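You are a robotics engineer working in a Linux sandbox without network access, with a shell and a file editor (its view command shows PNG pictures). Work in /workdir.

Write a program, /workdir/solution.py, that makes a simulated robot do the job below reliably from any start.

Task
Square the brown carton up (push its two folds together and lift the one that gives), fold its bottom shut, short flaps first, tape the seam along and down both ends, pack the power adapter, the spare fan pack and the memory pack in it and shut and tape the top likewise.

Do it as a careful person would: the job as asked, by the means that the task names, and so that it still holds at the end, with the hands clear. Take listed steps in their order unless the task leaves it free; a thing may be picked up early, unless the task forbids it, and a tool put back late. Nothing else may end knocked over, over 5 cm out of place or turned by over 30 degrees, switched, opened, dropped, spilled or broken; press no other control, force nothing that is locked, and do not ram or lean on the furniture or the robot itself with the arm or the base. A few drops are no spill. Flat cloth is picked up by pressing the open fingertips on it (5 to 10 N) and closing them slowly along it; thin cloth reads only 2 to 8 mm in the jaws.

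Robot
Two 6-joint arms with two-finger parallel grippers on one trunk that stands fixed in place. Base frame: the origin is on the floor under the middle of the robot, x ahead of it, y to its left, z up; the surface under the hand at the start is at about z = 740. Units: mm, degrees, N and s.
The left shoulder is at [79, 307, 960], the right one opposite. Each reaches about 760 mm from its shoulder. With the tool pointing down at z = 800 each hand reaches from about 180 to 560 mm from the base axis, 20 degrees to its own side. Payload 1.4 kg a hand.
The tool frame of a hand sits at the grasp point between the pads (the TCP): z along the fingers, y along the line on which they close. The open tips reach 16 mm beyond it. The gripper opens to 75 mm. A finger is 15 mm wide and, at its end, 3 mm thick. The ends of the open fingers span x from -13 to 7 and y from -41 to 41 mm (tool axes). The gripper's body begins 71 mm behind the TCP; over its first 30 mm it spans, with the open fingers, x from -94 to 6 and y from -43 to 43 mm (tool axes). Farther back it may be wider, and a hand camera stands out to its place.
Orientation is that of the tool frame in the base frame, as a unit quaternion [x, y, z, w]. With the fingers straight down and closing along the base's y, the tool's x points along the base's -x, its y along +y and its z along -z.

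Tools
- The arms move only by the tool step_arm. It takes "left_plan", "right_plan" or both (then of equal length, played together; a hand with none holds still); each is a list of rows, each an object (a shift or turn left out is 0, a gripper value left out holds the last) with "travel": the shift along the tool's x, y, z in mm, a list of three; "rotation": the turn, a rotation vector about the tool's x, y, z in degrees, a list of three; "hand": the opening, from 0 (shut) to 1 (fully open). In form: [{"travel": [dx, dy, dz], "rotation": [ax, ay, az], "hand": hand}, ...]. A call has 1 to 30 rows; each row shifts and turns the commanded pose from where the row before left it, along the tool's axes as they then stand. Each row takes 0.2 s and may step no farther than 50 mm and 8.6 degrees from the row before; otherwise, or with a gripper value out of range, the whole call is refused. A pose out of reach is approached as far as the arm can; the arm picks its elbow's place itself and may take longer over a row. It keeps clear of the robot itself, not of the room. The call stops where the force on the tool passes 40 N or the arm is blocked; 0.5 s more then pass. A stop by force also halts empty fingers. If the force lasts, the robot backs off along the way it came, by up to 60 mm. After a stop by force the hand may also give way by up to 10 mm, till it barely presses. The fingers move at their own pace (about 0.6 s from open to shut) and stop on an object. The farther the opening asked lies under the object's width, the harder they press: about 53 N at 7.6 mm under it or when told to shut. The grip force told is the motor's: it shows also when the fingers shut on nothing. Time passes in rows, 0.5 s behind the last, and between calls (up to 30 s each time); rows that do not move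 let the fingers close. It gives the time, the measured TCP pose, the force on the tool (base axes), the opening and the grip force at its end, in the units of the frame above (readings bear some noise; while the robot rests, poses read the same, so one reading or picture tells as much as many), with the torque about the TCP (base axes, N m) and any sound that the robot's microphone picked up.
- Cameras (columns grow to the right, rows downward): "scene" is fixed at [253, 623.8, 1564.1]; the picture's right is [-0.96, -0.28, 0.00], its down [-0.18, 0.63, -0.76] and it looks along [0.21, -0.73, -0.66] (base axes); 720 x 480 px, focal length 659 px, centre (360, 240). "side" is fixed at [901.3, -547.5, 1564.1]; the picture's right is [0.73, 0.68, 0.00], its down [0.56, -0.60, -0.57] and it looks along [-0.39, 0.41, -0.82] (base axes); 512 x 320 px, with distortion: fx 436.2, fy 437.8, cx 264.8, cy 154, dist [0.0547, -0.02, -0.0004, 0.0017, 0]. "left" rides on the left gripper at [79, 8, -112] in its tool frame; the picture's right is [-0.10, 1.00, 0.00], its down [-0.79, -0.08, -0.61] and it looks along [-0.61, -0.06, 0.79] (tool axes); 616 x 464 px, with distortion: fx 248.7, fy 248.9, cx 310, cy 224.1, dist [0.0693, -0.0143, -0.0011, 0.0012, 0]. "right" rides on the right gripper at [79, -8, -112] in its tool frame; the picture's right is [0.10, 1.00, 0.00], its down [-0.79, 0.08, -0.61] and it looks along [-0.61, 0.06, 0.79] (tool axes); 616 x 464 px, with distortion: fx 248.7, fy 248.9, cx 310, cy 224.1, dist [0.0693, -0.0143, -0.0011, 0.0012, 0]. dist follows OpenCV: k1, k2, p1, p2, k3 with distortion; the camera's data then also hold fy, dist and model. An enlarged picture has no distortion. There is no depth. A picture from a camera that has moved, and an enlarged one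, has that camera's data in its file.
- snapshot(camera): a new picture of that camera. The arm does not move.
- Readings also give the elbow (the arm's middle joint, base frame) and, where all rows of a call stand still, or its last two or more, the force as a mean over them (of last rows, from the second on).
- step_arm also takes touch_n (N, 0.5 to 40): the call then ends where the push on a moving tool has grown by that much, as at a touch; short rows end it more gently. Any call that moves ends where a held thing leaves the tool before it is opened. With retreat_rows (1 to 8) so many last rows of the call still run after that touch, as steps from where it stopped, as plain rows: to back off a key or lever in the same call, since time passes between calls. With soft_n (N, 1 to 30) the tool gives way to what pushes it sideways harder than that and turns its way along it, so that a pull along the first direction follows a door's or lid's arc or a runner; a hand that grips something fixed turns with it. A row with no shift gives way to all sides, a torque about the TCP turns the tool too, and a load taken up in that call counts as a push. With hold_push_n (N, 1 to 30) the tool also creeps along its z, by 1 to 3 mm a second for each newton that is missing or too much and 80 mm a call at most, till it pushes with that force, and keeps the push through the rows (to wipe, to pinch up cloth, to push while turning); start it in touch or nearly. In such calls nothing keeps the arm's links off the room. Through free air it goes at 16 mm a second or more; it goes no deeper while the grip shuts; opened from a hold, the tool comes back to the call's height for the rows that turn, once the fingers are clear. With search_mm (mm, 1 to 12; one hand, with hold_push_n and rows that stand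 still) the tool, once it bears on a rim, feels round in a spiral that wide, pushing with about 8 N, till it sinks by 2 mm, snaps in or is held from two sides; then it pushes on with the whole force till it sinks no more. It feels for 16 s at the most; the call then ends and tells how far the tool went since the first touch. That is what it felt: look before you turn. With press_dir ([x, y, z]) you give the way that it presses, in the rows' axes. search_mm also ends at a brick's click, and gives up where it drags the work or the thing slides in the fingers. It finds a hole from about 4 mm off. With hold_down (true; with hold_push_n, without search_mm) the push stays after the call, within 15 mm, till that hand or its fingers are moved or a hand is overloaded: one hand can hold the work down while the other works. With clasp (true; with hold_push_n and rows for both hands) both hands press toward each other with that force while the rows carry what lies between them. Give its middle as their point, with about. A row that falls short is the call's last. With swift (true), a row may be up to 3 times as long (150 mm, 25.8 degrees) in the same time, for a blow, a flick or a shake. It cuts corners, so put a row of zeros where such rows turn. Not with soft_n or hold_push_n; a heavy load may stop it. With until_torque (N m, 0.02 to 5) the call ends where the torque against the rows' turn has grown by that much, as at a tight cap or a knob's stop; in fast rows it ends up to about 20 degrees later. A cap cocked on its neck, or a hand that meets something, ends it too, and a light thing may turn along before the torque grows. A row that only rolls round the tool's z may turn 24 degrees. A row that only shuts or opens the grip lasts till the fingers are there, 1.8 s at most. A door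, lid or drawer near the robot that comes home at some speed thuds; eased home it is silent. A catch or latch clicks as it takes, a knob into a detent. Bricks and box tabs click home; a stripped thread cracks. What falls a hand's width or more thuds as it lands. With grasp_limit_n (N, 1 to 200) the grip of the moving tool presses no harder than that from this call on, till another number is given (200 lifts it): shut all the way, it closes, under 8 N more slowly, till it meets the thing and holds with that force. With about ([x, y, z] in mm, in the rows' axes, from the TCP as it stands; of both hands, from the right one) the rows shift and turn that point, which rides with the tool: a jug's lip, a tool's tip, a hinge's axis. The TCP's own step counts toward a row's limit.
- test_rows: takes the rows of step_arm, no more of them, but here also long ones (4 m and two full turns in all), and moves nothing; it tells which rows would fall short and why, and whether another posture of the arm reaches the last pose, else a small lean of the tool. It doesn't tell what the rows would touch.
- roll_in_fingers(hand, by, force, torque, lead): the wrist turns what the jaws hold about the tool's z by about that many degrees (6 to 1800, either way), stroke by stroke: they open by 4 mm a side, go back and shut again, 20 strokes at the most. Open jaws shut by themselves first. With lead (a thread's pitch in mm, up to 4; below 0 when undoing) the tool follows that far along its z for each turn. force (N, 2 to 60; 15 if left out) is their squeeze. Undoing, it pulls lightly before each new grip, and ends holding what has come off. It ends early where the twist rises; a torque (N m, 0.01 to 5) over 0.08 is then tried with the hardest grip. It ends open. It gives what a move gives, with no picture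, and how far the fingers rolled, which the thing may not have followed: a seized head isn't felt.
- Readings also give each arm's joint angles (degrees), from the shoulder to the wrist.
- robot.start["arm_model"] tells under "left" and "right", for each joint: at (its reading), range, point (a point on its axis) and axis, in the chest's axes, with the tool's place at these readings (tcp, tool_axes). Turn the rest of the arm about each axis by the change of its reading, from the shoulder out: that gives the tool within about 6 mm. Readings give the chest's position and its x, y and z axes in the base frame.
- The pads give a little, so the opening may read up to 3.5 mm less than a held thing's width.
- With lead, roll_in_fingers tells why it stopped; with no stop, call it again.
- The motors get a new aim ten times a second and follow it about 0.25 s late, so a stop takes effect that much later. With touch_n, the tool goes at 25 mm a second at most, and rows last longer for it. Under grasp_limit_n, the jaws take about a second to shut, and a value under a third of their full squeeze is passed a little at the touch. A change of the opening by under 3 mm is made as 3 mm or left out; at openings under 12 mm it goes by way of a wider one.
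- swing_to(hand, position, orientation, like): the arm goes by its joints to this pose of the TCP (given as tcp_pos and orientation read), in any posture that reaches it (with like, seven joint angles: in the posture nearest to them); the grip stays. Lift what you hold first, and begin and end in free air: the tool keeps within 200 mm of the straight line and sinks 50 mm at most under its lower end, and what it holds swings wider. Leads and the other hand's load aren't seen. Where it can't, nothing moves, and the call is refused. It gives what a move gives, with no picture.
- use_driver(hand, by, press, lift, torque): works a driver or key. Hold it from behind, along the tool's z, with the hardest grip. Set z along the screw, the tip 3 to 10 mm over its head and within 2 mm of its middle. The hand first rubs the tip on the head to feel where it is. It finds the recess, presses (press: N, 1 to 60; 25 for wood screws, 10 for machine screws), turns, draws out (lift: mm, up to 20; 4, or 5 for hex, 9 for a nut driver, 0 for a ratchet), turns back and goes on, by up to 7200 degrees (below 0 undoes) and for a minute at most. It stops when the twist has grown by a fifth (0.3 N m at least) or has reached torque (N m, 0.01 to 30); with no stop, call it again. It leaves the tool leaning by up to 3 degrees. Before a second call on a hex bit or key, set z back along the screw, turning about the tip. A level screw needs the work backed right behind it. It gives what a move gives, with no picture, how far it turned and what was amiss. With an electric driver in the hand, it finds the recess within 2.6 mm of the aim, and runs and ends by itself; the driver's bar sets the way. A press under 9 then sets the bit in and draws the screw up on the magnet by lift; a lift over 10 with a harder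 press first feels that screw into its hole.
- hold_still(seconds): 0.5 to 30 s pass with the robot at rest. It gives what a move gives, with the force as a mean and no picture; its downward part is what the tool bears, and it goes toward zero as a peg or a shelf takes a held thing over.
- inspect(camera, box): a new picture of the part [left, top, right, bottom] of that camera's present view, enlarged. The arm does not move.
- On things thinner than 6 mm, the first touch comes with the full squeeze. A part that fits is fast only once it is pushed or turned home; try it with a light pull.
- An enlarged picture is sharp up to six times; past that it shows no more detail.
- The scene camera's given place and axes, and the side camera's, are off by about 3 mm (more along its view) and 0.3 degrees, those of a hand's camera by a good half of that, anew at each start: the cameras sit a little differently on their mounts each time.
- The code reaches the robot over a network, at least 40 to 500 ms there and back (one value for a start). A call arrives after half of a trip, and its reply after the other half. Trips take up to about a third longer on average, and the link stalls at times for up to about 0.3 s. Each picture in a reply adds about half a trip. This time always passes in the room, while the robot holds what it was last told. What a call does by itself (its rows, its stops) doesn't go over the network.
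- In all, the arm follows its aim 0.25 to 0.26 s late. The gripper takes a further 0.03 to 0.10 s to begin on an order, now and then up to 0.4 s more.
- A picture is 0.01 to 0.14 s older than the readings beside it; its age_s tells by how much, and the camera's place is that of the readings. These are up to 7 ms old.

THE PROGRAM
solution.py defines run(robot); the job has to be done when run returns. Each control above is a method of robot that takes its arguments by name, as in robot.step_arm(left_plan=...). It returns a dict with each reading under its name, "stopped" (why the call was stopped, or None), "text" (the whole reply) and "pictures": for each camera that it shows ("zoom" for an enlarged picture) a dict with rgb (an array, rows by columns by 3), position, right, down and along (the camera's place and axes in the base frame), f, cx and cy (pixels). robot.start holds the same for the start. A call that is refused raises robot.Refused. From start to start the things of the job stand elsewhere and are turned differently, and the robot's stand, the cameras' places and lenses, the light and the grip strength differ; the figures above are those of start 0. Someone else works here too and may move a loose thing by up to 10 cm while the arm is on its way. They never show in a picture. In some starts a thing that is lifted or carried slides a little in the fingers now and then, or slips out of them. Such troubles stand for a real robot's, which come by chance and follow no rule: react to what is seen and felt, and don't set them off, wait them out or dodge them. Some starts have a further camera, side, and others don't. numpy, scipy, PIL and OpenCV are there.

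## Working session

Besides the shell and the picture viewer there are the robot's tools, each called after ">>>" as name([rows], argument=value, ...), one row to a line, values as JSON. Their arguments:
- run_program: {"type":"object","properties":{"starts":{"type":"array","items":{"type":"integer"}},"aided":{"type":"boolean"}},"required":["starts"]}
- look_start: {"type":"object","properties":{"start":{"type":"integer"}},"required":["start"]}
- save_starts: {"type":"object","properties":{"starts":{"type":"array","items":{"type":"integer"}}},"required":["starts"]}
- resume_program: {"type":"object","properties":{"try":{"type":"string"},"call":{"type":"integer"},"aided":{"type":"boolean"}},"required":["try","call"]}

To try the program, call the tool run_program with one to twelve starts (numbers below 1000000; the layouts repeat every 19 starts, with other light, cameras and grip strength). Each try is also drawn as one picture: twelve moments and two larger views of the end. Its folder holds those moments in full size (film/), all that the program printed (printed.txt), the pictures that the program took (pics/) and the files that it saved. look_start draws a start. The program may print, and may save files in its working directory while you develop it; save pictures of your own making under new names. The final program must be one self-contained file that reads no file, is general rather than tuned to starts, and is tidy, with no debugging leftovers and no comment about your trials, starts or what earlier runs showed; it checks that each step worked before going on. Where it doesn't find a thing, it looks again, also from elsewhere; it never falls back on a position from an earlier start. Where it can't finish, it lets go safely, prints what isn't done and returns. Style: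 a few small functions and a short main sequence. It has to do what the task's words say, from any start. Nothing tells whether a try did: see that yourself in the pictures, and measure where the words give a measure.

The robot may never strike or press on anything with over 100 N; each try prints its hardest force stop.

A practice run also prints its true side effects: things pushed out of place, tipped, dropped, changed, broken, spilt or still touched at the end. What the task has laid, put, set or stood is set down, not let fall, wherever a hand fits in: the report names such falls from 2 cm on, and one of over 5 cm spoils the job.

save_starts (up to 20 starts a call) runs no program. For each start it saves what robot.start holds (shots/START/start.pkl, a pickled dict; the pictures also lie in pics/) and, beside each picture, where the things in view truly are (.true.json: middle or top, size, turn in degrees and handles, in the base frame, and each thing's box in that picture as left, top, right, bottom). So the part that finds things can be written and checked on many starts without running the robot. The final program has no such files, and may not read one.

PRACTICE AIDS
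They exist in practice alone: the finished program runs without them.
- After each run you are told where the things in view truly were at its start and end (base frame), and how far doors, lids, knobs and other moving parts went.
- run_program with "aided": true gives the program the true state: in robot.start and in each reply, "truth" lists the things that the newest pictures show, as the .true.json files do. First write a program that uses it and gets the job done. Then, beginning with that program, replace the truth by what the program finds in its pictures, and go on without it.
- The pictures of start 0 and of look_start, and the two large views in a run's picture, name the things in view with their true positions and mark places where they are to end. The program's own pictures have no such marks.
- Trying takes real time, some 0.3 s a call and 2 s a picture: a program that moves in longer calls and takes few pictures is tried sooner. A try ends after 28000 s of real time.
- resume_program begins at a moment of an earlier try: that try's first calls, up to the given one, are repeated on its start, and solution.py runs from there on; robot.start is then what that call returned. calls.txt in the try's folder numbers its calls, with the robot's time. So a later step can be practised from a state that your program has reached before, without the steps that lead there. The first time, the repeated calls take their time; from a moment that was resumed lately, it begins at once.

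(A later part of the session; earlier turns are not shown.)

```bash
cd /workdir && cat src/f_square.py src/g_flaps.py src/z_dbg.py dev/x2.py dev/x3.py
```

```text
# ---------------------------------------------------------------- squaring the carton and standing it up

STANDING, UPRIGHT = TOP + 121, TOP + 47


def touch(arm, frame, R, point, force=(0, 0, 0)):
    """The aim with which the finger tips push with a force at a point. The tool's axes R, point and force are in a frame."""
    return arm.pushing(arm.eased(frame @ tip_at(point, R)), frame[:3, :3] @ force, (0, 0, 12))


def under(carton):
    """Level frame on the board under the middle of the wall on which the carton lies; y runs to the left along that wall."""
    skew = carton.values[0]
    x, y, _ = apply(carton.place, (75 * sin(skew), 75 * cos(skew), 0))
    return flat_pose(x, y, TOP, heading(carton.place) - 90)


def expect_skews(carton, wall, *skews):
    guesses = [(wall @ pose((0, 0, 3.5), LYING) @ pose((-75 * sin(s), -75 * cos(s), 0)), np.r_[s, np.zeros(8)]) for s in skews]
    carton.expect(np.r_[8, 12, 3, 0.4, 0.4, 4, 8, np.full(8, 2.0)], *guesses)


def at_left_fold(arm, wall, off, height, force=(0, 0, 0)):
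    return touch(arm, wall, aim((0.2, -0.65, -1), -X), (-5, 114 + off, height), force)


def at_right_fold(arm, wall, opened, force=(0, 0, 0), off=0.0, lift=0.0):
    """The finger at the right fold, when the wall under that fold has risen by this angle."""
    slope, grip = max(opened, 90), np.interp(opened, (0, 45), (3, 15))
    point = np.array([-5, -110 - 150 * cos(opened), 3.5 + 150 * sin(opened) + lift])
    point += grip * np.array([0, cos(slope), -sin(slope)]) - (6 + off) * np.array([0, sin(slope), cos(slope)])
    return touch(arm, wall, aim((0.15, 0, -1), -X), point, force)


def push_folds(cell):
    """The left finger stands at the left fold; the right one pushes the right fold toward it and lifts it as it gives."""
    left, right, carton = cell.left, cell.right, cell.carton
    start = max(88 - carton.values[0], 0)
    approach(carton, 0, lambda: {left: at_left_fold(left, under(carton), 20, 80),
                                 right: at_right_fold(right, under(carton), start, off=20, lift=70)})
    wall = under(carton)
    expect_skews(carton, wall, 0, 25, 50, 88)

    def push(opened, force):
        cell.move({left: [at_left_fold(left, wall, 0, 0, (0, -0.4 * force, -13))],
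                   right: [at_right_fold(right, wall, opened, (0, force, 0))]}, step=10)
    cell.move({left: [at_left_fold(left, wall, 14, -2), at_left_fold(left, wall, -2, 0)],
               right: [at_right_fold(right, wall, start, off=14, lift=-4), at_right_fold(right, wall, start, off=-2)]}, step=12)
    for more, force in ((0, 3), (0, 9), (12, 12), (30, 12), (45, 12), (60, 12), (60, 16), (60, 20), (60, 24)):
        push(start + more, force)
        if np.linalg.norm(left.tip - right.tip) < 355:
            break
    for opened in np.linspace(start + more, 100, 5)[1:]:
        push(opened, 1.5)
    if np.linalg.norm((left.tip - right.tip)[:2]) > 255:
        raise Trouble('the folds do not give')
    left.move(at_left_fold(left, wall, 5, 8), at_left_fold(left, wall, 130, 130), step=20)
    return wall


def on_top(arm, wall, opened, force=(0, 0, 0), lift=0.0):
    """The finger on the upper wall, when the walls under it stand at this angle to the board."""
    return touch(arm, wall, aim((0.25, -0.25, -1), -X), (0, 35 - 150 * cos(opened), 7 + 150 * sin(opened) + lift), force)


def overbend(cell, wall, start, furthest):
    """Draw the upper wall past square, since the creases spring back, and let it come back slowly."""
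    left, right, way = cell.left, cell.right, np.sign(furthest - start)
    left.go(on_top(left, wall, start, lift=60))
    left.move(on_top(left, wall, start, lift=10), on_top(left, wall, start, (0, way, -5)), step=10)
    right.move(pose((0, -70, 50)) @ right.aim)
    left.move(*[on_top(left, wall, a, (0, 2 * way, -6)) for a in np.linspace(start, furthest, 6)], step=8)
    left.stay(6)
    left.move(*[on_top(left, wall, a, (0, 0, -3)) for a in np.linspace(furthest, 91, 6)], on_top(left, wall, 91, lift=40), step=8)


def square(cell):
    carton, furthest = cell.carton, 136.0
    for _ in range(5):
        skew = carton.values[0]
        if abs(skew) < 4:
            return
        if skew > 18:
            wall, start = push_folds(cell), 100
        else:
            rest(cell.right)
            wall, start = under(carton), 90 - skew
            furthest = min(furthest + skew, 142) if skew > 0 else 75 + skew
            expect_skews(carton, wall, 0, 25, 50, 88)
        overbend(cell, wall, start, furthest)
        rest(cell.right)
        find(cell.left, carton, 340, (1, -0.4, -1), 0.7 * SURE)
    raise Trouble('the carton does not stay square')


def station(cell):
    """Where the carton is to stand while it is shut and taped: on the board and within easy reach of both hands."""
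    x = max(400, cell.board.place[0, 3] - 70)
    return flat_pose(x, -130 + 0.55 * (x - 400), STANDING, 120)


def flap_grip(arm, carton, goal):
    """The easiest hold on the upper flap of the lying carton, and the hand's place once it has bent that flap up."""
    def ease(grip):
        hold, bent = grip
        way = [raised(bent @ pose((0, 0, -60)), -20), bent, between(raised(bent, 80), raised(goal @ hold, 50), 0.5), goal @ hold]
        return min(joint_margin(arm.joints(np.array(way))).min(), 12) - 0.3 * angle(-bent[2, 2], 1) - 0.1 * abs(angle(-hold[0, 2], -hold[2, 2]) - 52)
    holds = [tip_at((0, -76.7, 88), aim(-cos(a) * Z - sin(a) * X, side * (X - Z))) for a in range(20, 71, 8) for side in (1, -1)]
    hinge = pose((0, -76.7, 45.5))
    return max(((hold, carton.place @ hinge @ pose(R=rot(X, bend)) @ inv(hinge) @ hold) for hold in holds for bend in (20, 27, 35, 45)), key=ease)


def stand_up(cell):
    """Lift the carton by its upper flap and stand it at the station with its bottom upward."""
    arm, carton, goal = cell.left, cell.carton, station(cell)
    approach(carton, 60, lambda: {arm: raised(flap_grip(arm, carton, goal)[1] @ pose((0, 0, -75)), -20)})
    hold, bent = flap_grip(arm, carton, goal)
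    arm.move(raised(bent, -15), step=12)
    arm.move(bent, width=0, step=4, grasp_limit_n=40)
    arm.stay(4)
    hanging = bent @ inv(hold)
    hanging[2, 3] = TOP + 195
    carton.expect(np.r_[8, 8, 0.7, 0.6, 0.6, 5, 6, np.full(8, 4.0)], (goal, carton.values), (carton.place, carton.values))
    arm.move(*[between(hanging, raised(goal, 60), t) @ hold for t in np.linspace(0, 1, 5)], step=12, turn=4)
    arm.move(raised(goal, -1) @ hold, step=6)
    arm.stay(4, 40)
    arm.move(goal @ hold @ pose((0, 0, -80)), step=15)
    find(arm, carton, 380, (0.6, -0.6, -1))
    if carton.place[2, 2] < 0.9:
        raise Trouble('the carton does not stand')


# ---------------------------------------------------------------- shutting the flaps

def at(arm, R, point, force=(0, 0, 0)):
    """As touch, in the carton's frame."""
    carton = arm.cell.carton
    return touch(arm, carton.place, R, point + X * point[1] * sin(carton.values[0]), force)


def expect_flaps(carton, *choices):
    """After work on the upper flaps: their angles are near one of these sets, and the carton may have slid."""
    guesses = [(carton.place, np.r_[carton.values[0], flaps, carton.values[5:]]) for flaps in (*choices, carton.values[1:5])]
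    carton.expect(np.r_[6, 6, 0.7, 0.6, 0.6, 3, 3, np.full(4, 10.0), np.full(4, 2.0)], *guesses)


def wedge(arm, R, out, fold, along, slope=41, inset=22, lean=22):
    """The aim that holds a flap at an angle by a steep push on its edge, which does not shift the light carton.

    out is the way that the flap's wall faces; slope is that of the finger's flank, inset how far the tip lies past the edge."""
    hinge, spring = (111.75 * out + 41.5 * Z, 240) if out[0] else (76.7 * out + 45.5 * Z, 420)
    flank, lean = max(fold, slope), np.clip(90 - fold, 0, lean)
    point = hinge + 76 * (Z * cos(fold) - out * sin(fold)) + along * np.abs(np.cross(out, Z))
    point += inset * (out * sin(flank) - Z * cos(flank)) + 4 * (out * cos(flank) + Z * sin(flank))
    force = spring * np.clip(0.4 + fold / 25, 0, 1) / ((76 if fold < slope else 76 - inset) * max(sin(fold + lean), 0.3))
    return at(arm, R, point, -force * (out * sin(lean) + Z * cos(lean)))


def fold_short(cell, out):
    arm, R = cell.right, aim(0.47 * out + (0, -0.05, -1), Y)
    approach(cell.carton, 0, lambda: {arm: at(arm, R, 130 * out + (0, 15, 165))})
    arm.move(at(arm, R, 132 * out + (0, 15, 105)), step=15)
    arm.move(*[wedge(arm, R, out, fold, 15) for fold in np.arange(0, 91, 7.5)], step=8)
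    arm.move(wedge(arm, R, out, 70, 15), at(arm, R, 100 * out + (0, 15, 100)), at(arm, R, 105 * out + (0, 15, 160)), step=15)


def crease_left_flap(cell):
    """Push the left flap down into the carton and pinch it against its wall, so that it springs back no further than level."""
    arm, R = cell.right, aim(-Z, Y)

    def jaws(x, z, force=0):
        return at(arm, R, (x, 22, z), (0, 0, -force))
    approach(cell.carton, 75, lambda: {arm: jaws(125, 160)})
    arm.move(jaws(125, 105), step=15)
    arm.move(jaws(120, 90), jaws(102, 72, 2), jaws(98, 58, 3), jaws(96, 45, 4), jaws(96, 5, 4), step=8)
    for width in (45, 10):
        arm.move(*[jaws(116 - width / 2, 3, 4)] * 4, step=4, width=width, grasp_limit_n=30)
    arm.move(*[jaws(96, 10)] * 3, step=8, width=75)
    arm.move(jaws(96, 50), jaws(100, 155), step=12)


def fold_long(cell, out):
    """The left finger folds a long flap down and stays on it. Returns the poses by which it leaves."""
    arm, R = cell.left, aim(0.45 * out + (-0.8, 0, -0.42), -Z)
    folds = [wedge(arm, R, out, fold, 55, 58, 20, 16) for fold in np.arange(0, 91, 7.5)]
    arm.go(at(arm, R, 97 * out + (65, 0, 165)), 0)
    arm.move(at(arm, R, 99 * out + (55, 0, 125)), step=15)
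    arm.move(*folds, step=8)
    return folds[8], at(arm, R, 50 * out + (55, 0, 115)), at(arm, R, 40 * out + (100, 0, 155))


def shut_flaps(cell):
    """Fold the short flaps, then the long ones over them. These stay ajar till they are taped."""
    left, right, carton = cell.left, cell.right, cell.carton
    rest(left)
    fold_short(cell, X)
    expect_flaps(carton, (50, *carton.values[2:5]))
    crease_left_flap(cell)
    expect_flaps(carton, (90, *carton.values[2:5]))
    fold_short(cell, -X)
    expect_flaps(carton, (90, 50, *carton.values[3:5]))
    find(left, carton, 400, (0.3, -0.8, -1))
    R = aim((0, -0.3, -1), Y)
    approach(carton, 0, lambda: {right: at(right, R, (-95, -22, 160))})
    right.move(at(right, R, (-95, -22, 110)), step=15)
    right.move(*[wedge(right, R, -X, fold, -22, 0, 18) for fold in (40, 60, 80, 95)], step=8)
    leaving = fold_long(cell, Y)
    right.move(at(right, R, (-60, -22, 160)))
    left.move(*leaving, step=10)
    expect_flaps(carton, (90, 85, 50, carton.values[4]))
    find(right, carton, 380, (0.3, 0.8, -1))
    left.move(*fold_long(cell, -Y), step=10)
    expect_flaps(carton, (90, 85, 55, 50))
    find(right, carton, 380, (0.3, 0.8, -1))


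# ================================================================ DEBUG (not in the final program)
import sys, builtins, glob, pickle, traceback, time
from PIL import Image
np.set_printoptions(precision=1, suppress=True, linewidth=220)
_log = open('log.txt', 'w')
def log(*a):
    builtins.print(*a, file=_log, flush=True)
def print(*a):
    builtins.print(*a); log('PRINT', *a)
NAMES = {'fan pack': 'spare fan pack', 'power adapter': 'power adapter', 'memory pack': 'memory pack', 'tape gun': 'red tape gun', 'board': 'grey work board'}
class Counted:
    def __init__(self, robot, n=0):
        self._r, self.n, self.start, self.Refused = robot, n, robot.start, robot.Refused
    def __getattr__(self, k):
        f = getattr(self._r, k)
        def call(**a):
            self.n += 1
            r = f(**a)
            x = [l for l in r['text'].split('\n') if l and not l.startswith(('time', 'left_', 'right_', 'chest', 'left j', 'right j', 'taken', 'stops so', 'truth', 'picture', 'scene', 'left:', 'right:'))]
            if x and k == 'step_arm': log('      [%d]' % self.n, ' / '.join(x)[:200])
            return r
        return call
def ints(v): return ','.join('?' if x != x else str(int(round(x))) for x in v)
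def truth(cell):
    return {t['name'].replace('brown carton ', ''): t for t in cell.last.get('truth') or []}
def carton_truth(cell):
    T = truth(cell)
    if 'brown carton' not in T: return None
    Zs = [unit(T[k]['axis']) for k in ('left wall', 'right wall', 'back wall') if k in T]
    Xs = [s * unit(T[k]['axis']) for k, s in (('back bottom flap', -1), ('front bottom flap', 1), ('back top flap', 1), ('front top flap', -1)) if k in T]
    ws = [T[k]['now'] for k in ('left wall', 'right wall') if k in T] + [180 - T[k]['now'] for k in ('back wall',) if k in T]
    if not Zs or not Xs: return None
    R = aim(Zs[0], Xs[0]); w = np.mean(ws)
    C = pose(np.array(T['brown carton']['centre']) - 76.7 * R[:, 1] * sin(w) - 75 * R[:, 0] * cos(w), R)
    fl = [T.get(f'{a} {b} flap', {}).get('now', np.nan) for b in ('bottom', 'top') for a in ('left', 'right', 'front', 'back')]
    if R[2, 2] < -0.5:
        return C @ pose(R=rot(X, 180)), np.array([w - 90] + [fl[k] for k in (4, 5, 7, 6, 0, 1, 3, 2)])
    return C, np.array([90 - w] + fl)
def against_truth(thing):
    cell = thing.cell
    if thing.place is None: return 'unknown'
    if thing is cell.carton:
        t = carton_truth(cell)
        if t is None: return f'at {thing.place[:3, 3]} {thing.values.round()}'
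        return f'err {ints(nudge_between(t[0], thing.place)[[0, 1, 2, 5]])} T {ints(t[1][:5])} E {ints(thing.values[:5])}'
    t = truth(cell).get(NAMES[thing.name])
    if t is None: return f'at {thing.place[:3, 3]} y{heading(thing.place):.0f}'
    return f"err {ints(thing.place[:3, 3] - t['centre'])} {(heading(thing.place) - t['yaw'] + 45) % 90 - 45:.1f}"
_pics = [0]
def overlay(v, things, text=''):
    im = (v.rgb * (0.6 + 0.4 * v.inside[..., None])).astype(np.uint8).copy()
    for t in things:
        if t.place is None: continue
        parts = [apply(inv(v.place) @ t.place, p) for p in t.parts()]
        e, s, n = outline(v, parts, 5)
        for p in outline_pixels(v, parts, e, s): cv2.circle(im, (int(round(p[0])), int(round(p[1]))), 1, (255, 0, 255), -1)
    cv2.putText(im, text, (5, im.shape[0] - 8), 0, 0.7, (255, 255, 0), 2)
    return im
def state_of(cell):
    items = {i.name: i for i in [cell.left, cell.right, cell.scene, cell.board, cell.carton, cell.gun] + cell.packs}
    plain = lambda o: {k: v for k, v in o.__dict__.items() if k not in ('cell', 'colours', 'held', 'shape', 'yaws', 'robot', 'arms', 'left', 'right', 'scene', 'board', 'carton', 'gun', 'packs', 'belief')}
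    d = dict(items={k: plain(v) for k, v in items.items()}, cell=plain(cell), cov=cell.belief.covariance, spans={k.name: v for k, v in cell.belief.spans.items()},
             held={a.name: a.held and a.held.name for a in cell.arms.values()}, n=cell.robot.n)
    d['cell']['last'] = {k: v for k, v in cell.last.items() if k != 'pictures'}
    return d
def restore(cell, d):
    items = {i.name: i for i in [cell.left, cell.right, cell.scene, cell.board, cell.carton, cell.gun] + cell.packs}
    for k, v in d['items'].items(): items[k].__dict__.update(v)
    cell.__dict__.update(d['cell']); cell.belief.covariance = d['cov']; cell.belief.spans = {items[k]: v for k, v in d['spans'].items()}
    for k, v in d['held'].items(): cell.arms[k].held = v and items[v]
    cell.robot.n = d['n']
def checkpoint(cell, name):
    pickle.dump(state_of(cell), open(f'cp_{name}.pkl', 'wb')); log('CHECKPOINT', name, cell.robot.n, 't', cell.last['time'])
def begin(robot, cp=None):
    cell = Cell(Counted(robot))
    if cp: restore(cell, pickle.load(open(glob.glob(f'/workdir/runs/{cp[0]}*/cp_{cp[1]}.pkl')[0], 'rb')))
    return cell
_see, _update, _prepared = Cell.see, Belief.update, Cell.prepared
def prepared(self, eye, picture):
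    v = _prepared(self, eye, picture); v.picture = picture
    return v
def update(self, view, thing, fit):
    view.fit = fit; _update(self, view, thing, fit)
def see(self, view, thing, *a, **k):
    view.fit = None; before = pickle.dumps(dict(state=state_of(self), picture=view.picture, thing=thing.name, eye=view.eye.name, args=a, options=k))
    ok = _see(self, view, thing, *a, **k); _pics[0] += 1
    log(f'see{_pics[0]} {view.eye.name} {thing.name}', f'{view.fit.share:.2f}/{view.fit.count} d{ok:.1f} {against_truth(thing)}' if ok < 1e9 else 'NO')
    Image.fromarray(overlay(view, [thing], f'{_pics[0]} {thing.name} {ok:.1f}')).save(f's{_pics[0]:03d}.jpg', quality=88)
    if ok > 1e9 or KEEP: open(f's{_pics[0]:03d}.pkl', 'wb').write(before)
    return ok
KEEP = True
Cell.see, Belief.update, Cell.prepared = see, update, prepared
def shot(cell, camera='scene', point=None, half=250):
    r = cell.robot.snapshot(camera=camera); p = r['pictures'][camera]
    if point is not None:
        v = View(cell.scene, p); u, w = v.project(np.array(point, float)); H, W = p['rgb'].shape[:2]
        a = min(half * p['f'] / np.linalg.norm(np.array(point) - p['position']), W / 2); b = a * H / W
        u, w = np.clip(u, a, W - a), np.clip(w, b, H - b)
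        p = cell.robot.inspect(camera=camera, box=[int(u - a), int(w - b), int(u + a), int(w + b)])['pictures']['zoom']
    _pics[0] += 1; Image.fromarray(p['rgb']).save(f's{_pics[0]:03d}.jpg', quality=88); log(f'   shot{_pics[0]}')
VERBOSE = [False]
_play = Cell.play
def play(self, paths, widths, **options):
    try:
        return _play(self, paths, widths, **options)
    finally:
        if VERBOSE[0] and sys._getframe(1).f_code.co_name != 'go':
            t = carton_truth(self); C = t[0] if t else self.carton.place
            o = ''
            for a in paths:
                p = apply(inv(C) @ a.place @ inv(a.hold), ROLLER) if a.held is self.gun else apply(inv(C), a.tip)
                o += f' {a.name[0]} {ints(p)} F{ints(C[:3, :3].T @ a.force)}' + (f' w{a.width:.0f}' if a.width > 1 else '')
            log(f'[{self.robot.n}]' + o, '|', '' if t is None else f'{ints(C[:3, 3])} y{heading(C):.0f} t{np.degrees(np.arccos(min(1, np.abs(C[2, :3]).max()))):.0f} ' + ints(t[1][:5]))
Cell.play = play
def run(robot):
    cell = begin(robot)
    try:
        survey(cell); checkpoint(cell, 'surveyed'); VERBOSE[0] = True
        square(cell); checkpoint(cell, 'square')
        stand_up(cell); checkpoint(cell, 'standing')
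        shut_flaps(cell); checkpoint(cell, 'shut')
    except Exception: log(traceback.format_exc())
def run(robot):
    cell = begin(robot, ('060_start12', 'surveyed'))
    left, right, carton = cell.left, cell.right, cell.carton
    def ang(): return truth(cell)['right wall']['now']
    def poke(arm, lean, off, z, F=(0, 0, 0), w=0):
        s = SIDE[arm.name]
        return touch(arm, under(carton), aim((0.22, -s * sin(lean), -cos(lean)), -X), (-5, (110 if s > 0 else -260) + s * (off + (w / 2 + 3) * cos(lean)), z + (w / 2 + 3) * sin(lean)), F)
    for ll, wl, lr, wr in ((33, 0, 26, 14), (33, 0, 26, 10), (33, 0, 26, 6), (33, 0, 26, 18), (45, 0, 26, 12), (33, 4, 26, 12), (22, 0, 26, 12), (33, 0, 26, 0)):
        try:
            L = lambda *a, **k: poke(left, ll, *a, **k); R = lambda *a, **k: poke(right, lr, *a, **k)
            approach(carton, None, lambda: {left: L(20, 60), right: R(20, 60)})
            cell.move({left: [L(14, 0, (0, 0, -3), wl)], right: [R(14, 0, (0, 0, -3), wr)]}, step=10, widths={right: wr, left: wl})
            cell.move({left: [L(0, 0, (0, -4, -3), wl), L(0, 0, (0, -7, -5), wl)], right: [R(0, 0, (0, 4, -3), wr), R(0, 0, (0, 9, -2), wr)]}, step=8)
            o = f'{ll} {wl} {lr} {wr} l{ints(apply(inv(under(carton)), left.tip))} r{ints(apply(inv(under(carton)), right.tip))}'
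            for F in (11, 14, 17, 20, 23, 26, 28):
                cell.move({left: [L(0, 0, (0, -0.7 * F, -9))], right: [R(0, 22, (0, F, 0))]}, step=8, widths={right: 0, left: 0})
                o += f' | {F}:{-right.force[1]:.0f} z{right.tip[2] - TOP:.0f} a{ang()}'
                if ang() > 6: break
            log(o)
            cell.move({left: [L(0, 0, (0, -2, -6))], right: [R(0, 3, (0, 4, 0))]}, step=10)
            cell.move({left: [L(0, 0), L(20, 5), L(20, 60)], right: [R(0, 3), R(20, 5), R(20, 60)]}, step=15)
        except Trouble as e:
            log(o, str(e)[:80]); cell.move({a: [raised(a.aim, 40)] for a in (left, right)})
```

```bash
cd /workdir && cat dev/fake.py dev/lib.py dev/t8.py dev/layouts.py dev/gunx.py
```

```text
"""Ideal robot and ideal looks for reach and clearance checks."""
exec(open('/workdir/dev/lib.py').read())
class Ideal:
    Refused=RuntimeError
    def __init__(s,start):
        s.start=start; s.T={h:pose(start[h+'_tcp_pos'],Rotation.from_quat(start[h+'_orientation']).as_matrix()) for h in SIDE}; s.w={h:75 for h in SIDE}; s.rows=s.calls=s.pics=0; s.cell=None
    def reply(s):
        r=dict(stopped=None,text='heard: rip, rip, rip, snap',pictures=s.start['pictures'],time=0)
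        for h in SIDE:
            T=s.T[h]
            if s.cell and s.cell.arms[h].held is not None:
                a=s.cell.arms[h]; q=joints_for(h,T); T=link_frames(h,q+a.sag(q))[-1]
            r.update({h+'_tcp_pos':T[:3,3].tolist(),h+'_orientation':Rotation.from_matrix(T[:3,:3]).as_quat(),h+'_gripper_width':s.w[h],h+'_wrist_force':[0,0,0],h+'_torque':[0,0,0]})
        return r
    def step_arm(s,left_plan=None,right_plan=None,**k):
        s.calls+=1; s.rows+=len(left_plan or right_plan)
        for h,p in (('left',left_plan),('right',right_plan)):
            for r in p or []:
                assert np.linalg.norm(r['travel'])<=50 and np.linalg.norm(r['rotation'])<=8.6,r
                s.T[h]=s.T[h]@pose(r['travel'],from_rotvec(r['rotation']))
                if 'hand' in r: s.w[h]=r['hand']*75
        return s.reply()
    def snapshot(s,camera): s.pics+=1; return s.reply()
    def hold_still(s,seconds): return s.reply()
def ideal_cell(s):
    st=load(f'/workdir/shots/{s}/start.pkl'); r=Ideal(st); c=Cell(r); r.cell=c; T=things(s)
    b=np.array(T['grey work board']['centre'],float); t=T.get('brown carton',{'centre':b+(-30,75,0),'yaw':-90})
    true={c.board:flat_pose(b[0],b[1],TOP,0),c.gun:flat_pose(b[0]-4,b[1]-308,777,6),
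          c.carton:flat_pose(*t['centre'][:2],TOP,t['yaw']+90)@pose((0,0,3.5),LYING)@pose((-75,-2.6,0))}
    for p in c.packs:
        t=T[{'fan pack':'spare fan pack'}.get(p.name,p.name)]; true[p]=lying_at(p,*t['centre'][:2],t['yaw']+90)
    def see(view,thing,near=None,reach=0):
        thing.guesses=[]
        if thing in true: thing.place=true.pop(thing)
        c.belief.reset(thing,np.full(6+len(thing.values),0.5)); return 1.0
    c.see=see; c.prepared=lambda e,p:None
    return c
import glob
for _f in sorted(glob.glob('/workdir/src/[a-x]_*.py')): exec(compile(open(_f).read(),_f,'exec'))
import pickle,json,time
from PIL import Image
np.set_printoptions(precision=1, suppress=True, linewidth=220)
def load(f):
    f=glob.glob(f)[0] if '*' in f else f
    return pickle.load(open(f,'rb'))
def save(im,f='/workdir/v/a.png'): Image.fromarray(np.asarray(im).astype(np.uint8)).save(f)
def sheet(ims,cols=3,scale=1,f='/workdir/v/a.png'):
    ims=[cv2.resize(i,(int(616*scale),int(464*scale)),interpolation=cv2.INTER_AREA) for i in ims]
    ims+=[0*ims[0]]*(-len(ims)%cols); save(np.vstack([np.hstack(ims[k:k+cols]) for k in range(0,len(ims),cols)]),f)
def things(s):
    d={}
    for k in (s%19,s%19+19):
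        for f in glob.glob(f'/workdir/shots/{k}/pics/*.true.json'):
            for t in json.load(open(f))['things']: d.setdefault(t['name'],t)
    return d
class Fake:
    def __init__(s,start): s.start=start
def overlay(v,things,text=''):
    im=(v.rgb*(0.55+0.45*v.inside[...,None])).astype(np.uint8).copy()
    for t in things:
        if t.place is None: continue
        parts=[apply(inv(v.place)@t.place,p) for p in t.parts()]
        e,s,n=outline(v,parts,3)
        for p in outline_pixels(v,parts,e,s): im[int(round(p[1])),int(round(p[0]))]=(255,0,255)
    cv2.putText(im,text,(5,im.shape[0]-8),0,0.7,(255,255,0),2)
    return im
FLAT_R=np.array([[0,0,-1.],[1,0,0],[0,-1,0]])
exec(open('/workdir/dev/fake.py').read())
import traceback
for s in range(19):
    c=ideal_cell(s); t0=time.time(); low=[99,99]; big={}
    rows=Arm.rows; eased=Arm.eased
    def e(self,T,*a,**k):
        E=eased(self,T,*a,**k); n=[f.name for f in traceback.extract_stack() if f.name in ('fold_short','crease_left_flap','fold_long','shut_flaps','square')][-1]
        big[n]=max(big.get(n,0),round(np.linalg.norm(nudge_between(T,E)[3:]))); return E
    Arm.eased=e
    try:
        survey(c)
        square(c); stand_up(c); shut_flaps(c); a=big; big={}
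        c.carton.place[2,3]=UPRIGHT; c.carton.values=np.r_[0,np.zeros(4),np.full(4,90.)]; shut_flaps(c)
        print(s,a,list(big.values()),c.robot.rows,c.robot.calls,c.robot.pics,round(time.time()-t0))
    except Trouble as e: print(s,e,[(f.name,f.lineno) for f in traceback.extract_tb(e.__traceback__)[1:4]])
    Arm.eased=eased
import json,glob
import numpy as np
def things(s):
    T={}
    for f in sorted(glob.glob(f'/workdir/shots/{s}/pics/*.true.json')):
        for t in json.load(open(f))['things']: T.setdefault(t['name'],t)
    return T
if __name__=='__main__':
  for s in range(39):
    T=things(s); o=f'{s:2d} '
    for k in ('brown carton','red tape gun','grey work board','power adapter','spare fan pack','memory pack'):
        t=T.get(k); o+= (f"{k[:5]} ({t['centre'][0]:.0f},{t['centre'][1]:.0f}) {t['yaw']:.0f}".ljust(23) if t else ' '*23)
    print(o)

ROLLER = np.array([141.5, -50.5, 0])
def gun_cmd(G, HOLD, F=(0, 0, 0)):
    T = G @ HOLD
    q = joints_for('right', T)
    assert joint_margin('right', T) > 0, q
    tau = jacobian('right', q, apply(G, (20, -5, -3)))[:3].T @ (0, 0, 5.2) + jacobian('right', q, apply(G, ROLLER))[:3].T @ F
    return link_frames('right', q + np.degrees(tau / STIFFNESS))[-1]
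def gun_at(p, nose, yaw=0):
    R = rot('z', yaw) @ rot('y', nose) @ rot('x', 90)
    return pose(np.array(p) - R @ ROLLER, R)
def gshow(g, HOLD, tag=''):
    G = g.read('right') @ inv(HOLD); T = truth(g); t = T.get('red tape gun', {}); c = T.get('brown carton', {})
    print(tag, 'roller', apply(G, ROLLER), 'nose', round(math.degrees(math.atan2(-G[2, 0], G[2, 1]))), 'F', g.force('right'), 'L', g.read('left')[:3, 3], g.force('left'), 'gun', t.get('centre'), G[:3, 3], 'c', c.get('centre'), c.get('yaw'),
          [l for l in g.last['text'].split('\n') if not l.startswith(('time', 'left_', 'right_', 'chest', 'left j', 'right j', 'taken'))])
def gun_hold(tilt, x=-50, sign=1):
    t = math.radians(tilt)
    return tip_at((x, -17.5, -14), aim((math.sin(t), 0, -math.cos(t)), (sign, 0, 0)))
def on_path(s, gap=0.0, top=47.5, end=113.5):
    """Roller's middle and the way it presses, s mm along the tape (0 = middle of the seam)."""
    r = 12 + gap; a = abs(s); e = np.sign(s) or 1
    t = np.clip((a - end) / 19, 0, 1) * math.pi / 2
    n = np.array([e * math.sin(t), 0, math.cos(t)])
    return np.array([e * min(a, end), 0, top - max(a - end - 19, 0)]) + r * n, -n
def nose_at(s): return np.interp(s, (-135, -110, -40, 100, 125), (96, 78, 58, 48, 42))
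def rol(g, C, H, p, nose, F=(0, 0, 0)):
    return gun_cmd(C @ gun_at(p, nose, 180), H, C[:3, :3] @ np.array(F, float))
def tshow(g, C, H, tag):
    G = inv(C) @ g.read('right') @ inv(H)
    t = truth(g).get('red tape gun'); d = t and C[:3, :3].T @ (t['centre'] - (C @ G)[:3, 3])
    print(f'{tag} roller {apply(G, ROLLER)} nose {math.degrees(math.atan2(-G[2, 0], G[2, 1])):.0f} ax {G[[0, 2], 2] * 57.3} Fc {C[:3, :3].T @ g.force("right") + (0, 0, 5.2)} true-read {d}')
    x = [l for l in g.last['text'].split('\n') if not l.startswith(('time', 'left_', 'right_', 'chest', 'left j', 'right j', 'taken', 'stops so', 'heard'))]
    if x: print('     ', x)
def fixcmd(g, H):
    import glob
    B = pickle.load(open(glob.glob('/workdir/runs/042*/cp_held.pkl')[0], 'rb'))[1]['cmd']['right']
    g.cmd['right'] = gun_cmd(B @ inv(H), H) @ inv(B) @ g.cmd['right']
def hold(g, hand, F, rows=15):
    d = g.read(hand)[:3, :3].T @ (0, 0, -1)
    return g.play({hand: [g.cmd[hand]] * rows}, hold_push_n=F, press_dir=d.tolist(), hold_down=True)
def guess(g, h):
    T = g.read(h); q = joints_for(h, T)
    w = np.r_[g.force(h), 1000 * np.array(g.last[h + '_torque'])]
    g.cmd[h] = link_frames(h, q - np.degrees(jacobian(h, q, T[:3, 3]).T @ w / STIFFNESS))[-1]
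def leave(g, h, T):
    guess(g, h); g.move(**{h: T}); g.cmd[h] = g.read(h)
def lookat(hand, eye, target):
    d = unit(np.array(target, float) - eye)
    R = aim(d, (0, 0, -1)) @ rot('y', 37.7)
    return pose(eye - R @ (79, 8 * SIDE[hand], -112), R)
def endwall(g, C, H):
    leave(g, 'left', press('left', C, aim((-0.5, 0.7, -0.5), (0, 0, -1)), (50, -130, 110)))
    g.move(right=[rol(g, C, H, (170, 0, 110), 60), rol(g, C, H, (-130, 60, 110), 80)])
    g.move(left=[press('left', C, aim((-0.7, 0.3, -0.7), (0, 0, -1)), (200, -50, 130)), lookat('left', apply(C, (330, 0, 190)), apply(C, (110, 0, 0)))], grips={'left': 75})
    snap(g, 'left')
```

View /workdir/start0/pics/000_scene.png

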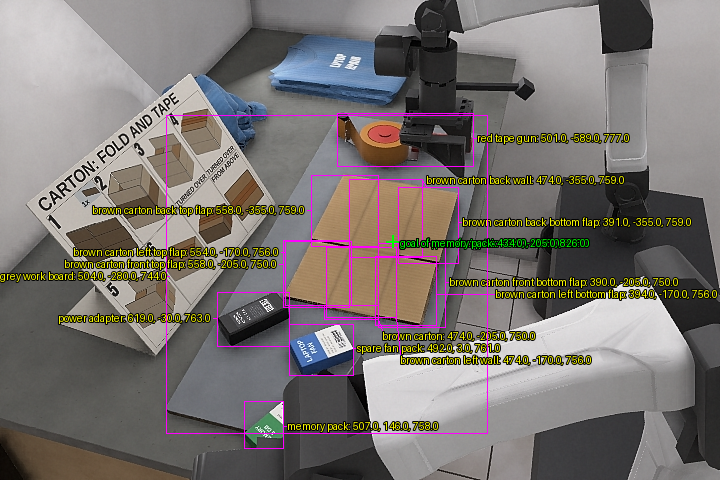

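```bash
cd /workdir && for f in e22 e26 e29 e30 e31 e33 e34; do echo "#### $f"; cat dev/$f.py; done; python3 dev/layouts.py | head -19
```

```text
#### e22
def run(robot):
    try: go(robot)
    except SystemExit: print('ABORT')
def gtruth(g, r=None):
    t = truth(g, r).get('red tape gun'); return t and (t['centre'], t['yaw'], t['tilt'])
def go(robot):
    g, s = begin(robot, ('037', 'long-1'))
    C = cshow(g)
    G = pose((402, -512, 777), rot('z', 6)); G2 = pose((385, -490, 777), rot('z', 42))
    H1 = gun_hold(25, -50, -1); H = gun_hold(18)
    up = lambda z: pose((0, 0, z))
    g.move(right=[up(150) @ G @ H1, up(60) @ G @ H1], grips={'right': 55})
    g.move(right=up(2) @ G @ H1, step=12)
    g.play({'right': [g.cmd['right']] * 4}, {'right': 0}, grasp_limit_n=200); print(g.width('right'))
    g.move(right=[gun_cmd(up(15) @ G, H1), gun_cmd(up(15) @ G2, H1), gun_cmd(up(2) @ G2, H1), G2 @ H1], step=8, turn=4)
    g.grip('right', 55)
    g.move(right=up(70) @ G2 @ H1)
    g.move(right=[up(70) @ G2 @ gun_hold(0, -50, -1) @ pose(R=rot('z', 0))])
    T = g.cmd['right']; q = joints_for('right', T); q2 = joints_for('right', up(70) @ G2 @ H); print(q, q2)
    g.play({'right': [link_frames('right', q + (q2 - q) * t)[-1] for t in np.linspace(0, 1, 28)[1:]]})
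    G2 = pose((388, -490, 777), rot('z', 42))
    g.move(right=[up(50) @ G2 @ H, up(2) @ G2 @ H], step=12); show(g)
    g.play({'right': [g.cmd['right']] * 4}, {'right': 0}); print(g.width('right'))
    g.move(right=gun_cmd(up(120) @ G2, H), step=12)
    A = C @ gun_at((-175, 0, 40), 96, 180)
    g.move(right=gun_cmd(A, H), step=15, turn=4); gshow(g, H)
    checkpoint(g, 'gun', H=H)
    RL = aim((-1, 0, -0.22), (0, 0, -1)); O = (6, 0, 16)
    g.move(left=[press('left', C, RL, (60, 0, 150), offset=O), press('left', C, RL, (25, -4, 105), offset=O)], grips={'left': 24})
    print(joints_for('left', g.cmd['left'])); zoom(g, 'side', C[:3, 3] + (0, 0, 80), 250)
    g.move(left=[press('left', C, RL, (25, -2, 70), (0, 0, -8), O), press('left', C, RL, (25, 0, 47.5), (0, 0, -17), O)], step=6); C = cshow(g)
    gshow(g, H)
    checkpoint(g, 'ready', H=H)
    zoom(g, 'side', C[:3, 3] + (0, 0, 80), 350)
#### e26
def run(robot):
    try: go(robot)
    except SystemExit: print('ABORT')
def go(robot):
    g, s = begin(robot, ('042', 'held')); H = s['H']
    C = cshow(g)
    RL = aim((-1, 0, -1.2), (0, 0, -1)); O = (0, 0, 16)
    g.move(left=press('left', C, RL, (70, -4, 52), (0, 0, -5), O), right=rol(g, C, H, (-150, 0, 5), 96), step=10)
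    d = g.read('left')[:3, :3].T @ (0, 0, -1)
    g.play({'left': [g.cmd['left']] * 15}, hold_push_n=16, press_dir=d.tolist(), hold_down=True); C = cshow(g); show(g)
    checkpoint(g, 'held', H=H, C=C)
    for p, nose, F in (((-130, 0, 5), 96, (0, 0, 0)), ((-125, 0, 5), 96, (4, 0, 0)), ((-125, 0, 5), 96, (7, 0, 0)), ((-125, 0, 25), 96, (7, 0, 0)), ((-125, 0, 45), 96, (5, 0, 0)), ((-125, 0, 65), 90, (0, 0, 0)), ((-100, 0, 68), 80, (0, 0, 0)), ((-100, 0, 59), 75, (0, 0, -8)), ((-50, 0, 59), 65, (0, 0, -8))):
        g.move(right=rol(g, C, H, p, nose, F), step=5, turn=3); tshow(g, C, H, p)
        if p[2] in (45, 68) or p[0] == -50: zoom(g, 'scene', apply(C, (-100, 0, 40)), 130); zoom(g, 'side', apply(C, (-100, 0, 40)), 130)
    checkpoint(g, 'mid', H=H, C=C)
#### e29
def run(robot):
    try: go(robot)
    except SystemExit: print('ABORT')
def go(robot):
    g, s = begin(robot, ('044', 'held')); H = s['H']; C = s['C']; fixcmd(g, H)
    for p, nose, F in (((-140, 5, -20), 96, (0, 0, 0)), ((-123, 5, -20), 96, (2, 0, 0)), ((-123, 5, -20), 96, (4, 0, 0)), ((-123, 5, -5), 96, (4, 0, 0)), ((-123, 5, 10), 96, (4, 0, 0)), ((-123, 5, 10), 96, (6, 0, 0)), ((-123, 5, 25), 96, (6, 0, 0)), ((-123, 5, 40), 96, (4, 0, 0)), ((-125, 5, 50), 96, (0, 0, 0))):
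        g.move(right=rol(g, C, H, p, nose, F), step=5, turn=3); tshow(g, C, H, (p, F[0]))
        if p[2] in (-5, 25, 50): zoom(g, 'scene', apply(C, (-110, 0, 20)), 100)
    checkpoint(g, 'end', H=H, C=C)
#### e30
def run(robot):
    try: go(robot)
    except SystemExit: print('ABORT')
def go(robot):
    g, s = begin(robot, ('048', 'end')); H = s['H']; C = s['C']
    def way(*pts):
        for p, nose, F in pts:
            g.move(right=rol(g, C, H, p, nose, F), step=5, turn=3); tshow(g, C, H, (p, F))
    way(((-122, 4, 66), 88, (0, 0, 0)), ((-104, 4, 66), 80, (0, 0, 0)), ((-102, 4, 58), 76, (0, 0, -5)), ((-60, 3, 58), 66, (1, 0, -8)))
    RE = aim((-0.5, 0.7, -0.5), (0, 0, -1))
    T = g.cmd['left']; show(g)
    g.move(left=[pose((0, 0, 10)) @ T]); show(g)
    g.move(left=[C @ pose((40, -10, 70)) @ inv(C) @ g.read('left')]); show(g)
    g.cmd['left'] = g.read('left')
    g.move(left=press('left', C, RE, (50, -130, 100)), grips={'left': 0}); show(g)
    way(((100, 1, 58), 50, (1.5, 0, -8)))
    g.move(left=[press('left', C, RE, (10, -58, 70)), press('left', C, RE, (10, -56, 47), (0, 0, -4))], step=10); hold(g, 'left', 12); show(g)
    checkpoint(g, 'corner', H=H, C=C)
    way(((115, 1, 58), 46, (1, 0, -4)), ((133, 1, 52), 42, (0, 0, -1)), ((130, 1, 35), 40, (-1, 0, -1)), ((125, 1, 30), 40, (-4, 0, -1)), ((125, 1, 15), 40, (-4, 0, -1)), ((125, 1, 0), 40, (-4, 0, -1)), ((125, 1, -15), 40, (-4, 0, -1)))
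    checkpoint(g, 'low', H=H, C=C)
    zoom(g, 'side', apply(C, (110, 0, 20)), 200)
    way(((125, 1, -15), 50, (-3, 0, -1)), ((128, 1, -15), 60, (-3, 0, -1)), ((132, 1, -15), 70, (-3, 0, -1)), ((150, 1, -15), 70, (0, 0, 0)), ((175, 1, 0), 70, (0, 0, 0)))
    zoom(g, 'side', apply(C, (110, 0, 20)), 200); zoom(g, 'scene', apply(C, (110, 0, 20)), 200)
    checkpoint(g, 'cut', H=H, C=C)
#### e31
def run(robot):
    try: go(robot)
    except SystemExit: print('ABORT')
def go(robot):
    g, s = begin(robot, ('049', 'corner')); H = s['H']; C = s['C']
    def way(*pts):
        for p, nose, F in pts:
            g.move(right=rol(g, C, H, p, nose, F), step=4, turn=3); tshow(g, C, H, (p, F))
    way(((136, -5, 44), 40, (0, 0, 0)), ((133, -5, 28), 24, (0, 0, 0)))
    way(*[((122, -5, z), 24, (-4, 0, 0)) for z in (28, 18, 8, -2, -12, -22)])
    print(truth(g).get('red tape gun'))
    way(*[((123, -3, -22), n, (-3, 0, 0)) for n in (36, 48, 60)], ((160, -3, -20), 58, (0, 0, 0)))
    endwall(g, C, H)
#### e33
def run(robot):
    try: go(robot)
    except SystemExit: print('ABORT')
def rolled(g, C, tag):
    N = carton_truth(g)
    if N is None: print(tag, 'unseen'); return
    D = inv(C) @ N
    print(tag, 'c', D[:3, 3].round(), 'rx', round(math.degrees(math.atan2(D[2, 1], D[1, 1]))), 'X', (D[:3, 0] * 57).round(), 'tips', [apply(inv(N) @ g.read(h), (0, 0, 16)).round().tolist() for h in SIDE], 'F', [(C[:3, :3].T @ g.force(h)).round().tolist() for h in SIDE])
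def go(robot):
    g, s = begin(robot, ('049', 'cut')); H = s['H']; C = s['C']
    up = lambda z: pose((0, 0, z))
    leave(g, 'left', press('left', C, aim((-0.5, 0.7, -0.5), (0, 0, -1)), (50, -130, 110)))
    g.move(right=[rol(g, C, H, (170, 0, 110), 60), rol(g, C, H, (-130, 0, 110), 70), rol(g, C, H, (-190, 0, 60), 80), rol(g, C, H, (-175, 0, 40), 96)])
    G2 = pose((388, -490, 777), rot('z', 42))
    g.move(right=gun_cmd(up(120) @ G2, H), step=15, turn=5)
    g.move(right=[gun_cmd(up(4) @ G2, H), G2 @ H], step=10); g.grip('right', 55); g.move(right=up(100) @ G2 @ H)
    C = cshow(g)
    RR = rot('x', -58) @ aim((math.sin(math.radians(38)), 0, -math.cos(math.radians(38))), (0, -1, 0))
    RL = aim((-1, 0, -1), (0, 1, 0))
    R = lambda x, y, z, F=0, up=0: pushing('right', C @ tip_at((-x, y, z - 121), RR), C[:3, :3] @ (F, 0, up))
    L = lambda x, y, z, F=0, up=0: pushing('left', C @ tip_at((x, y, z - 121), RL), C[:3, :3] @ (-F, 0, up))
    T = g.cmd['right']; q = joints_for('right', T); q2 = joints_for('right', R(190, 55, 150)); print(q, q2)
    g.play({'right': [link_frames('right', q + (q2 - q) * t)[-1] for t in np.linspace(0, 1, 28)[1:]]}, {'right': 0})
    g.move(left=[L(170, 0, 240), L(150, 55, 95)], right=[R(170, 55, 120), R(150, 55, 95)]); rolled(g, C, 'near')
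    checkpoint(g, 'near', C=C)
    both = lambda *a, **k: g.move(L(*a), R(*a), **k)
    both(114, 55, 95, step=6); rolled(g, C, 'touch')
    both(114, 55, 95, 8, step=6); rolled(g, C, 'clasp')
    zoom(g, 'side', C[:3, 3], 300)
    for y, z in ((55, 110), (50, 125), (40, 140), (30, 155), (20, 170), (20, 185)):
        both(114, y, z, 8, 0.5, step=6); rolled(g, C, z)
    zoom(g, 'side', C[:3, 3], 300)
    checkpoint(g, 'air', C=C)
#### e34
def run(robot):
    try: go(robot)
    except SystemExit: print('ABORT')
def rolled(g, C, tag):
    N = carton_truth(g)
    if N is None: print(tag, 'unseen'); return
    D = inv(C) @ N
    print(tag, 'c', D[:3, 3].round(), 'rx', round(math.degrees(math.atan2(D[2, 1], D[1, 1]))), 'X', (D[:3, 0] * 57).round(), 'tips', [apply(inv(N) @ g.read(h), (0, 0, 16)).round().tolist() for h in SIDE], 'F', [(C[:3, :3].T @ g.force(h)).round().tolist() for h in SIDE])
def go(robot):
    g, s = begin(robot, ('054', 'air')); C = s['C']
    RR = rot('x', -58) @ aim((math.sin(math.radians(38)), 0, -math.cos(math.radians(38))), (0, -1, 0))
    RL = aim((-1, 0, -1), (0, 1, 0))
    R = lambda x, y, z, F=0, up=0: pushing('right', C @ tip_at((-x, y, z - 121), RR), C[:3, :3] @ (F, 0, up))
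    L = lambda x, y, z, F=0, up=0: pushing('left', C @ tip_at((x, y, z - 121), RL), C[:3, :3] @ (-F, 0, up))
    both = lambda *a, **k: g.move(L(*a), R(*a), **k)
    both(114, 95, 172, 8, 0.5, step=8); rolled(g, C, 'over')
    for th in (108, 118, 130, 142, 155, 168, 180):
        _, y, z = (0, 70, -4) - rot('x', th) @ (0, -136.5, 71.5)
        both(114, y, z, 8, 0, step=6); rolled(g, C, (th, round(y), round(z)))
    both(114, y, z + 4, 0, 0, step=6); rolled(g, C, 'soft')
    both(150, y, z + 10, step=10); rolled(g, C, 'off')
    checkpoint(g, 'upright', C=C)
    cshow(g, '', zoom(g, 'side', C[:3, 3], 300))
 0 brown (474,-205) -90   red t (501,-589) 6     grey  (504,-280) -90   power (619,-30) -39    spare (492,3) -49      memor (507,146) -27    
 1 brown (430,-105) -90                          grey  (460,-180) -90   power (510,75) 26      spare (349,150) 178    memor (450,245) 96     
 2 brown (330,-55) -90                           grey  (360,-130) -90   power (452,132) -87    spare (217,118) -120   memor (444,279) 72     
 3 brown (475,-74) -90                           grey  (506,-149) -90   power (617,122) -73    spare (390,85) 96      memor (596,264) 158    
 4 brown (430,-105) -90                          grey  (460,-180) -90   power (544,69) -1      spare (401,140) 161    memor (487,242) -82    
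 5 brown (468,-107) -90                          grey  (499,-182) -90   power (589,81) -87     spare (471,53) -75     memor (544,207) 148    
 6 brown (380,-255) -90                          grey  (410,-330) -90   power (502,-68) -87    spare (301,-81) 83     memor (468,81) -47     
 7 brown (391,-60) -105                          grey  (402,-121) -90   power (506,168) -148   spare (297,154) 53     memor (388,223) -179   
 8                                               grey  (410,-330) -90   power (502,-68) -87    spare (357,-94) 87     memor (350,10) 171     
 9 brown (526,-183) -90                          grey  (556,-258) -90   power (690,-16) -9     spare (429,-16) -115   memor (677,125) -95    
10 brown (430,-205) -90                          grey  (460,-280) -90   power (500,-30) -175   spare (318,-42) -43    memor (596,96) -84     
11 brown (426,-93) -99                           grey  (460,-180) -90   power (552,82) -87     spare (316,104) 111    memor (534,178) -30    
12 brown (420,-173) -90                          grey  (449,-248) -90   power (542,14) -87     spare (433,142) 56     memor (590,101) -62    
13 brown (468,-108) -90                          grey  (497,-183) -90   power (545,80) 82      spare (398,91) -164    memor (461,189) 108    
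14 brown (480,-155) -90                          grey  (510,-230) -90   power (550,10) 119     spare (359,22) 127     memor (514,159) -58    
15 brown (375,-129) -90                          grey  (405,-204) -90   power (526,106) -71    spare (302,67) -155    memor (420,240) -104   
16 brown (529,-128) -95                          grey  (554,-230) -89   power (643,33) -86     spare (667,137) 150    memor (549,171) -50    
17 brown (380,-155) -90                          grey  (410,-230) -90   power (521,80) 72      spare (333,8) -106     memor (347,149) 93     
18 brown (430,-105) -90                          grey  (460,-180) -90   power (605,129) -88    spare (354,84) -59     memor (545,238) -17    
```

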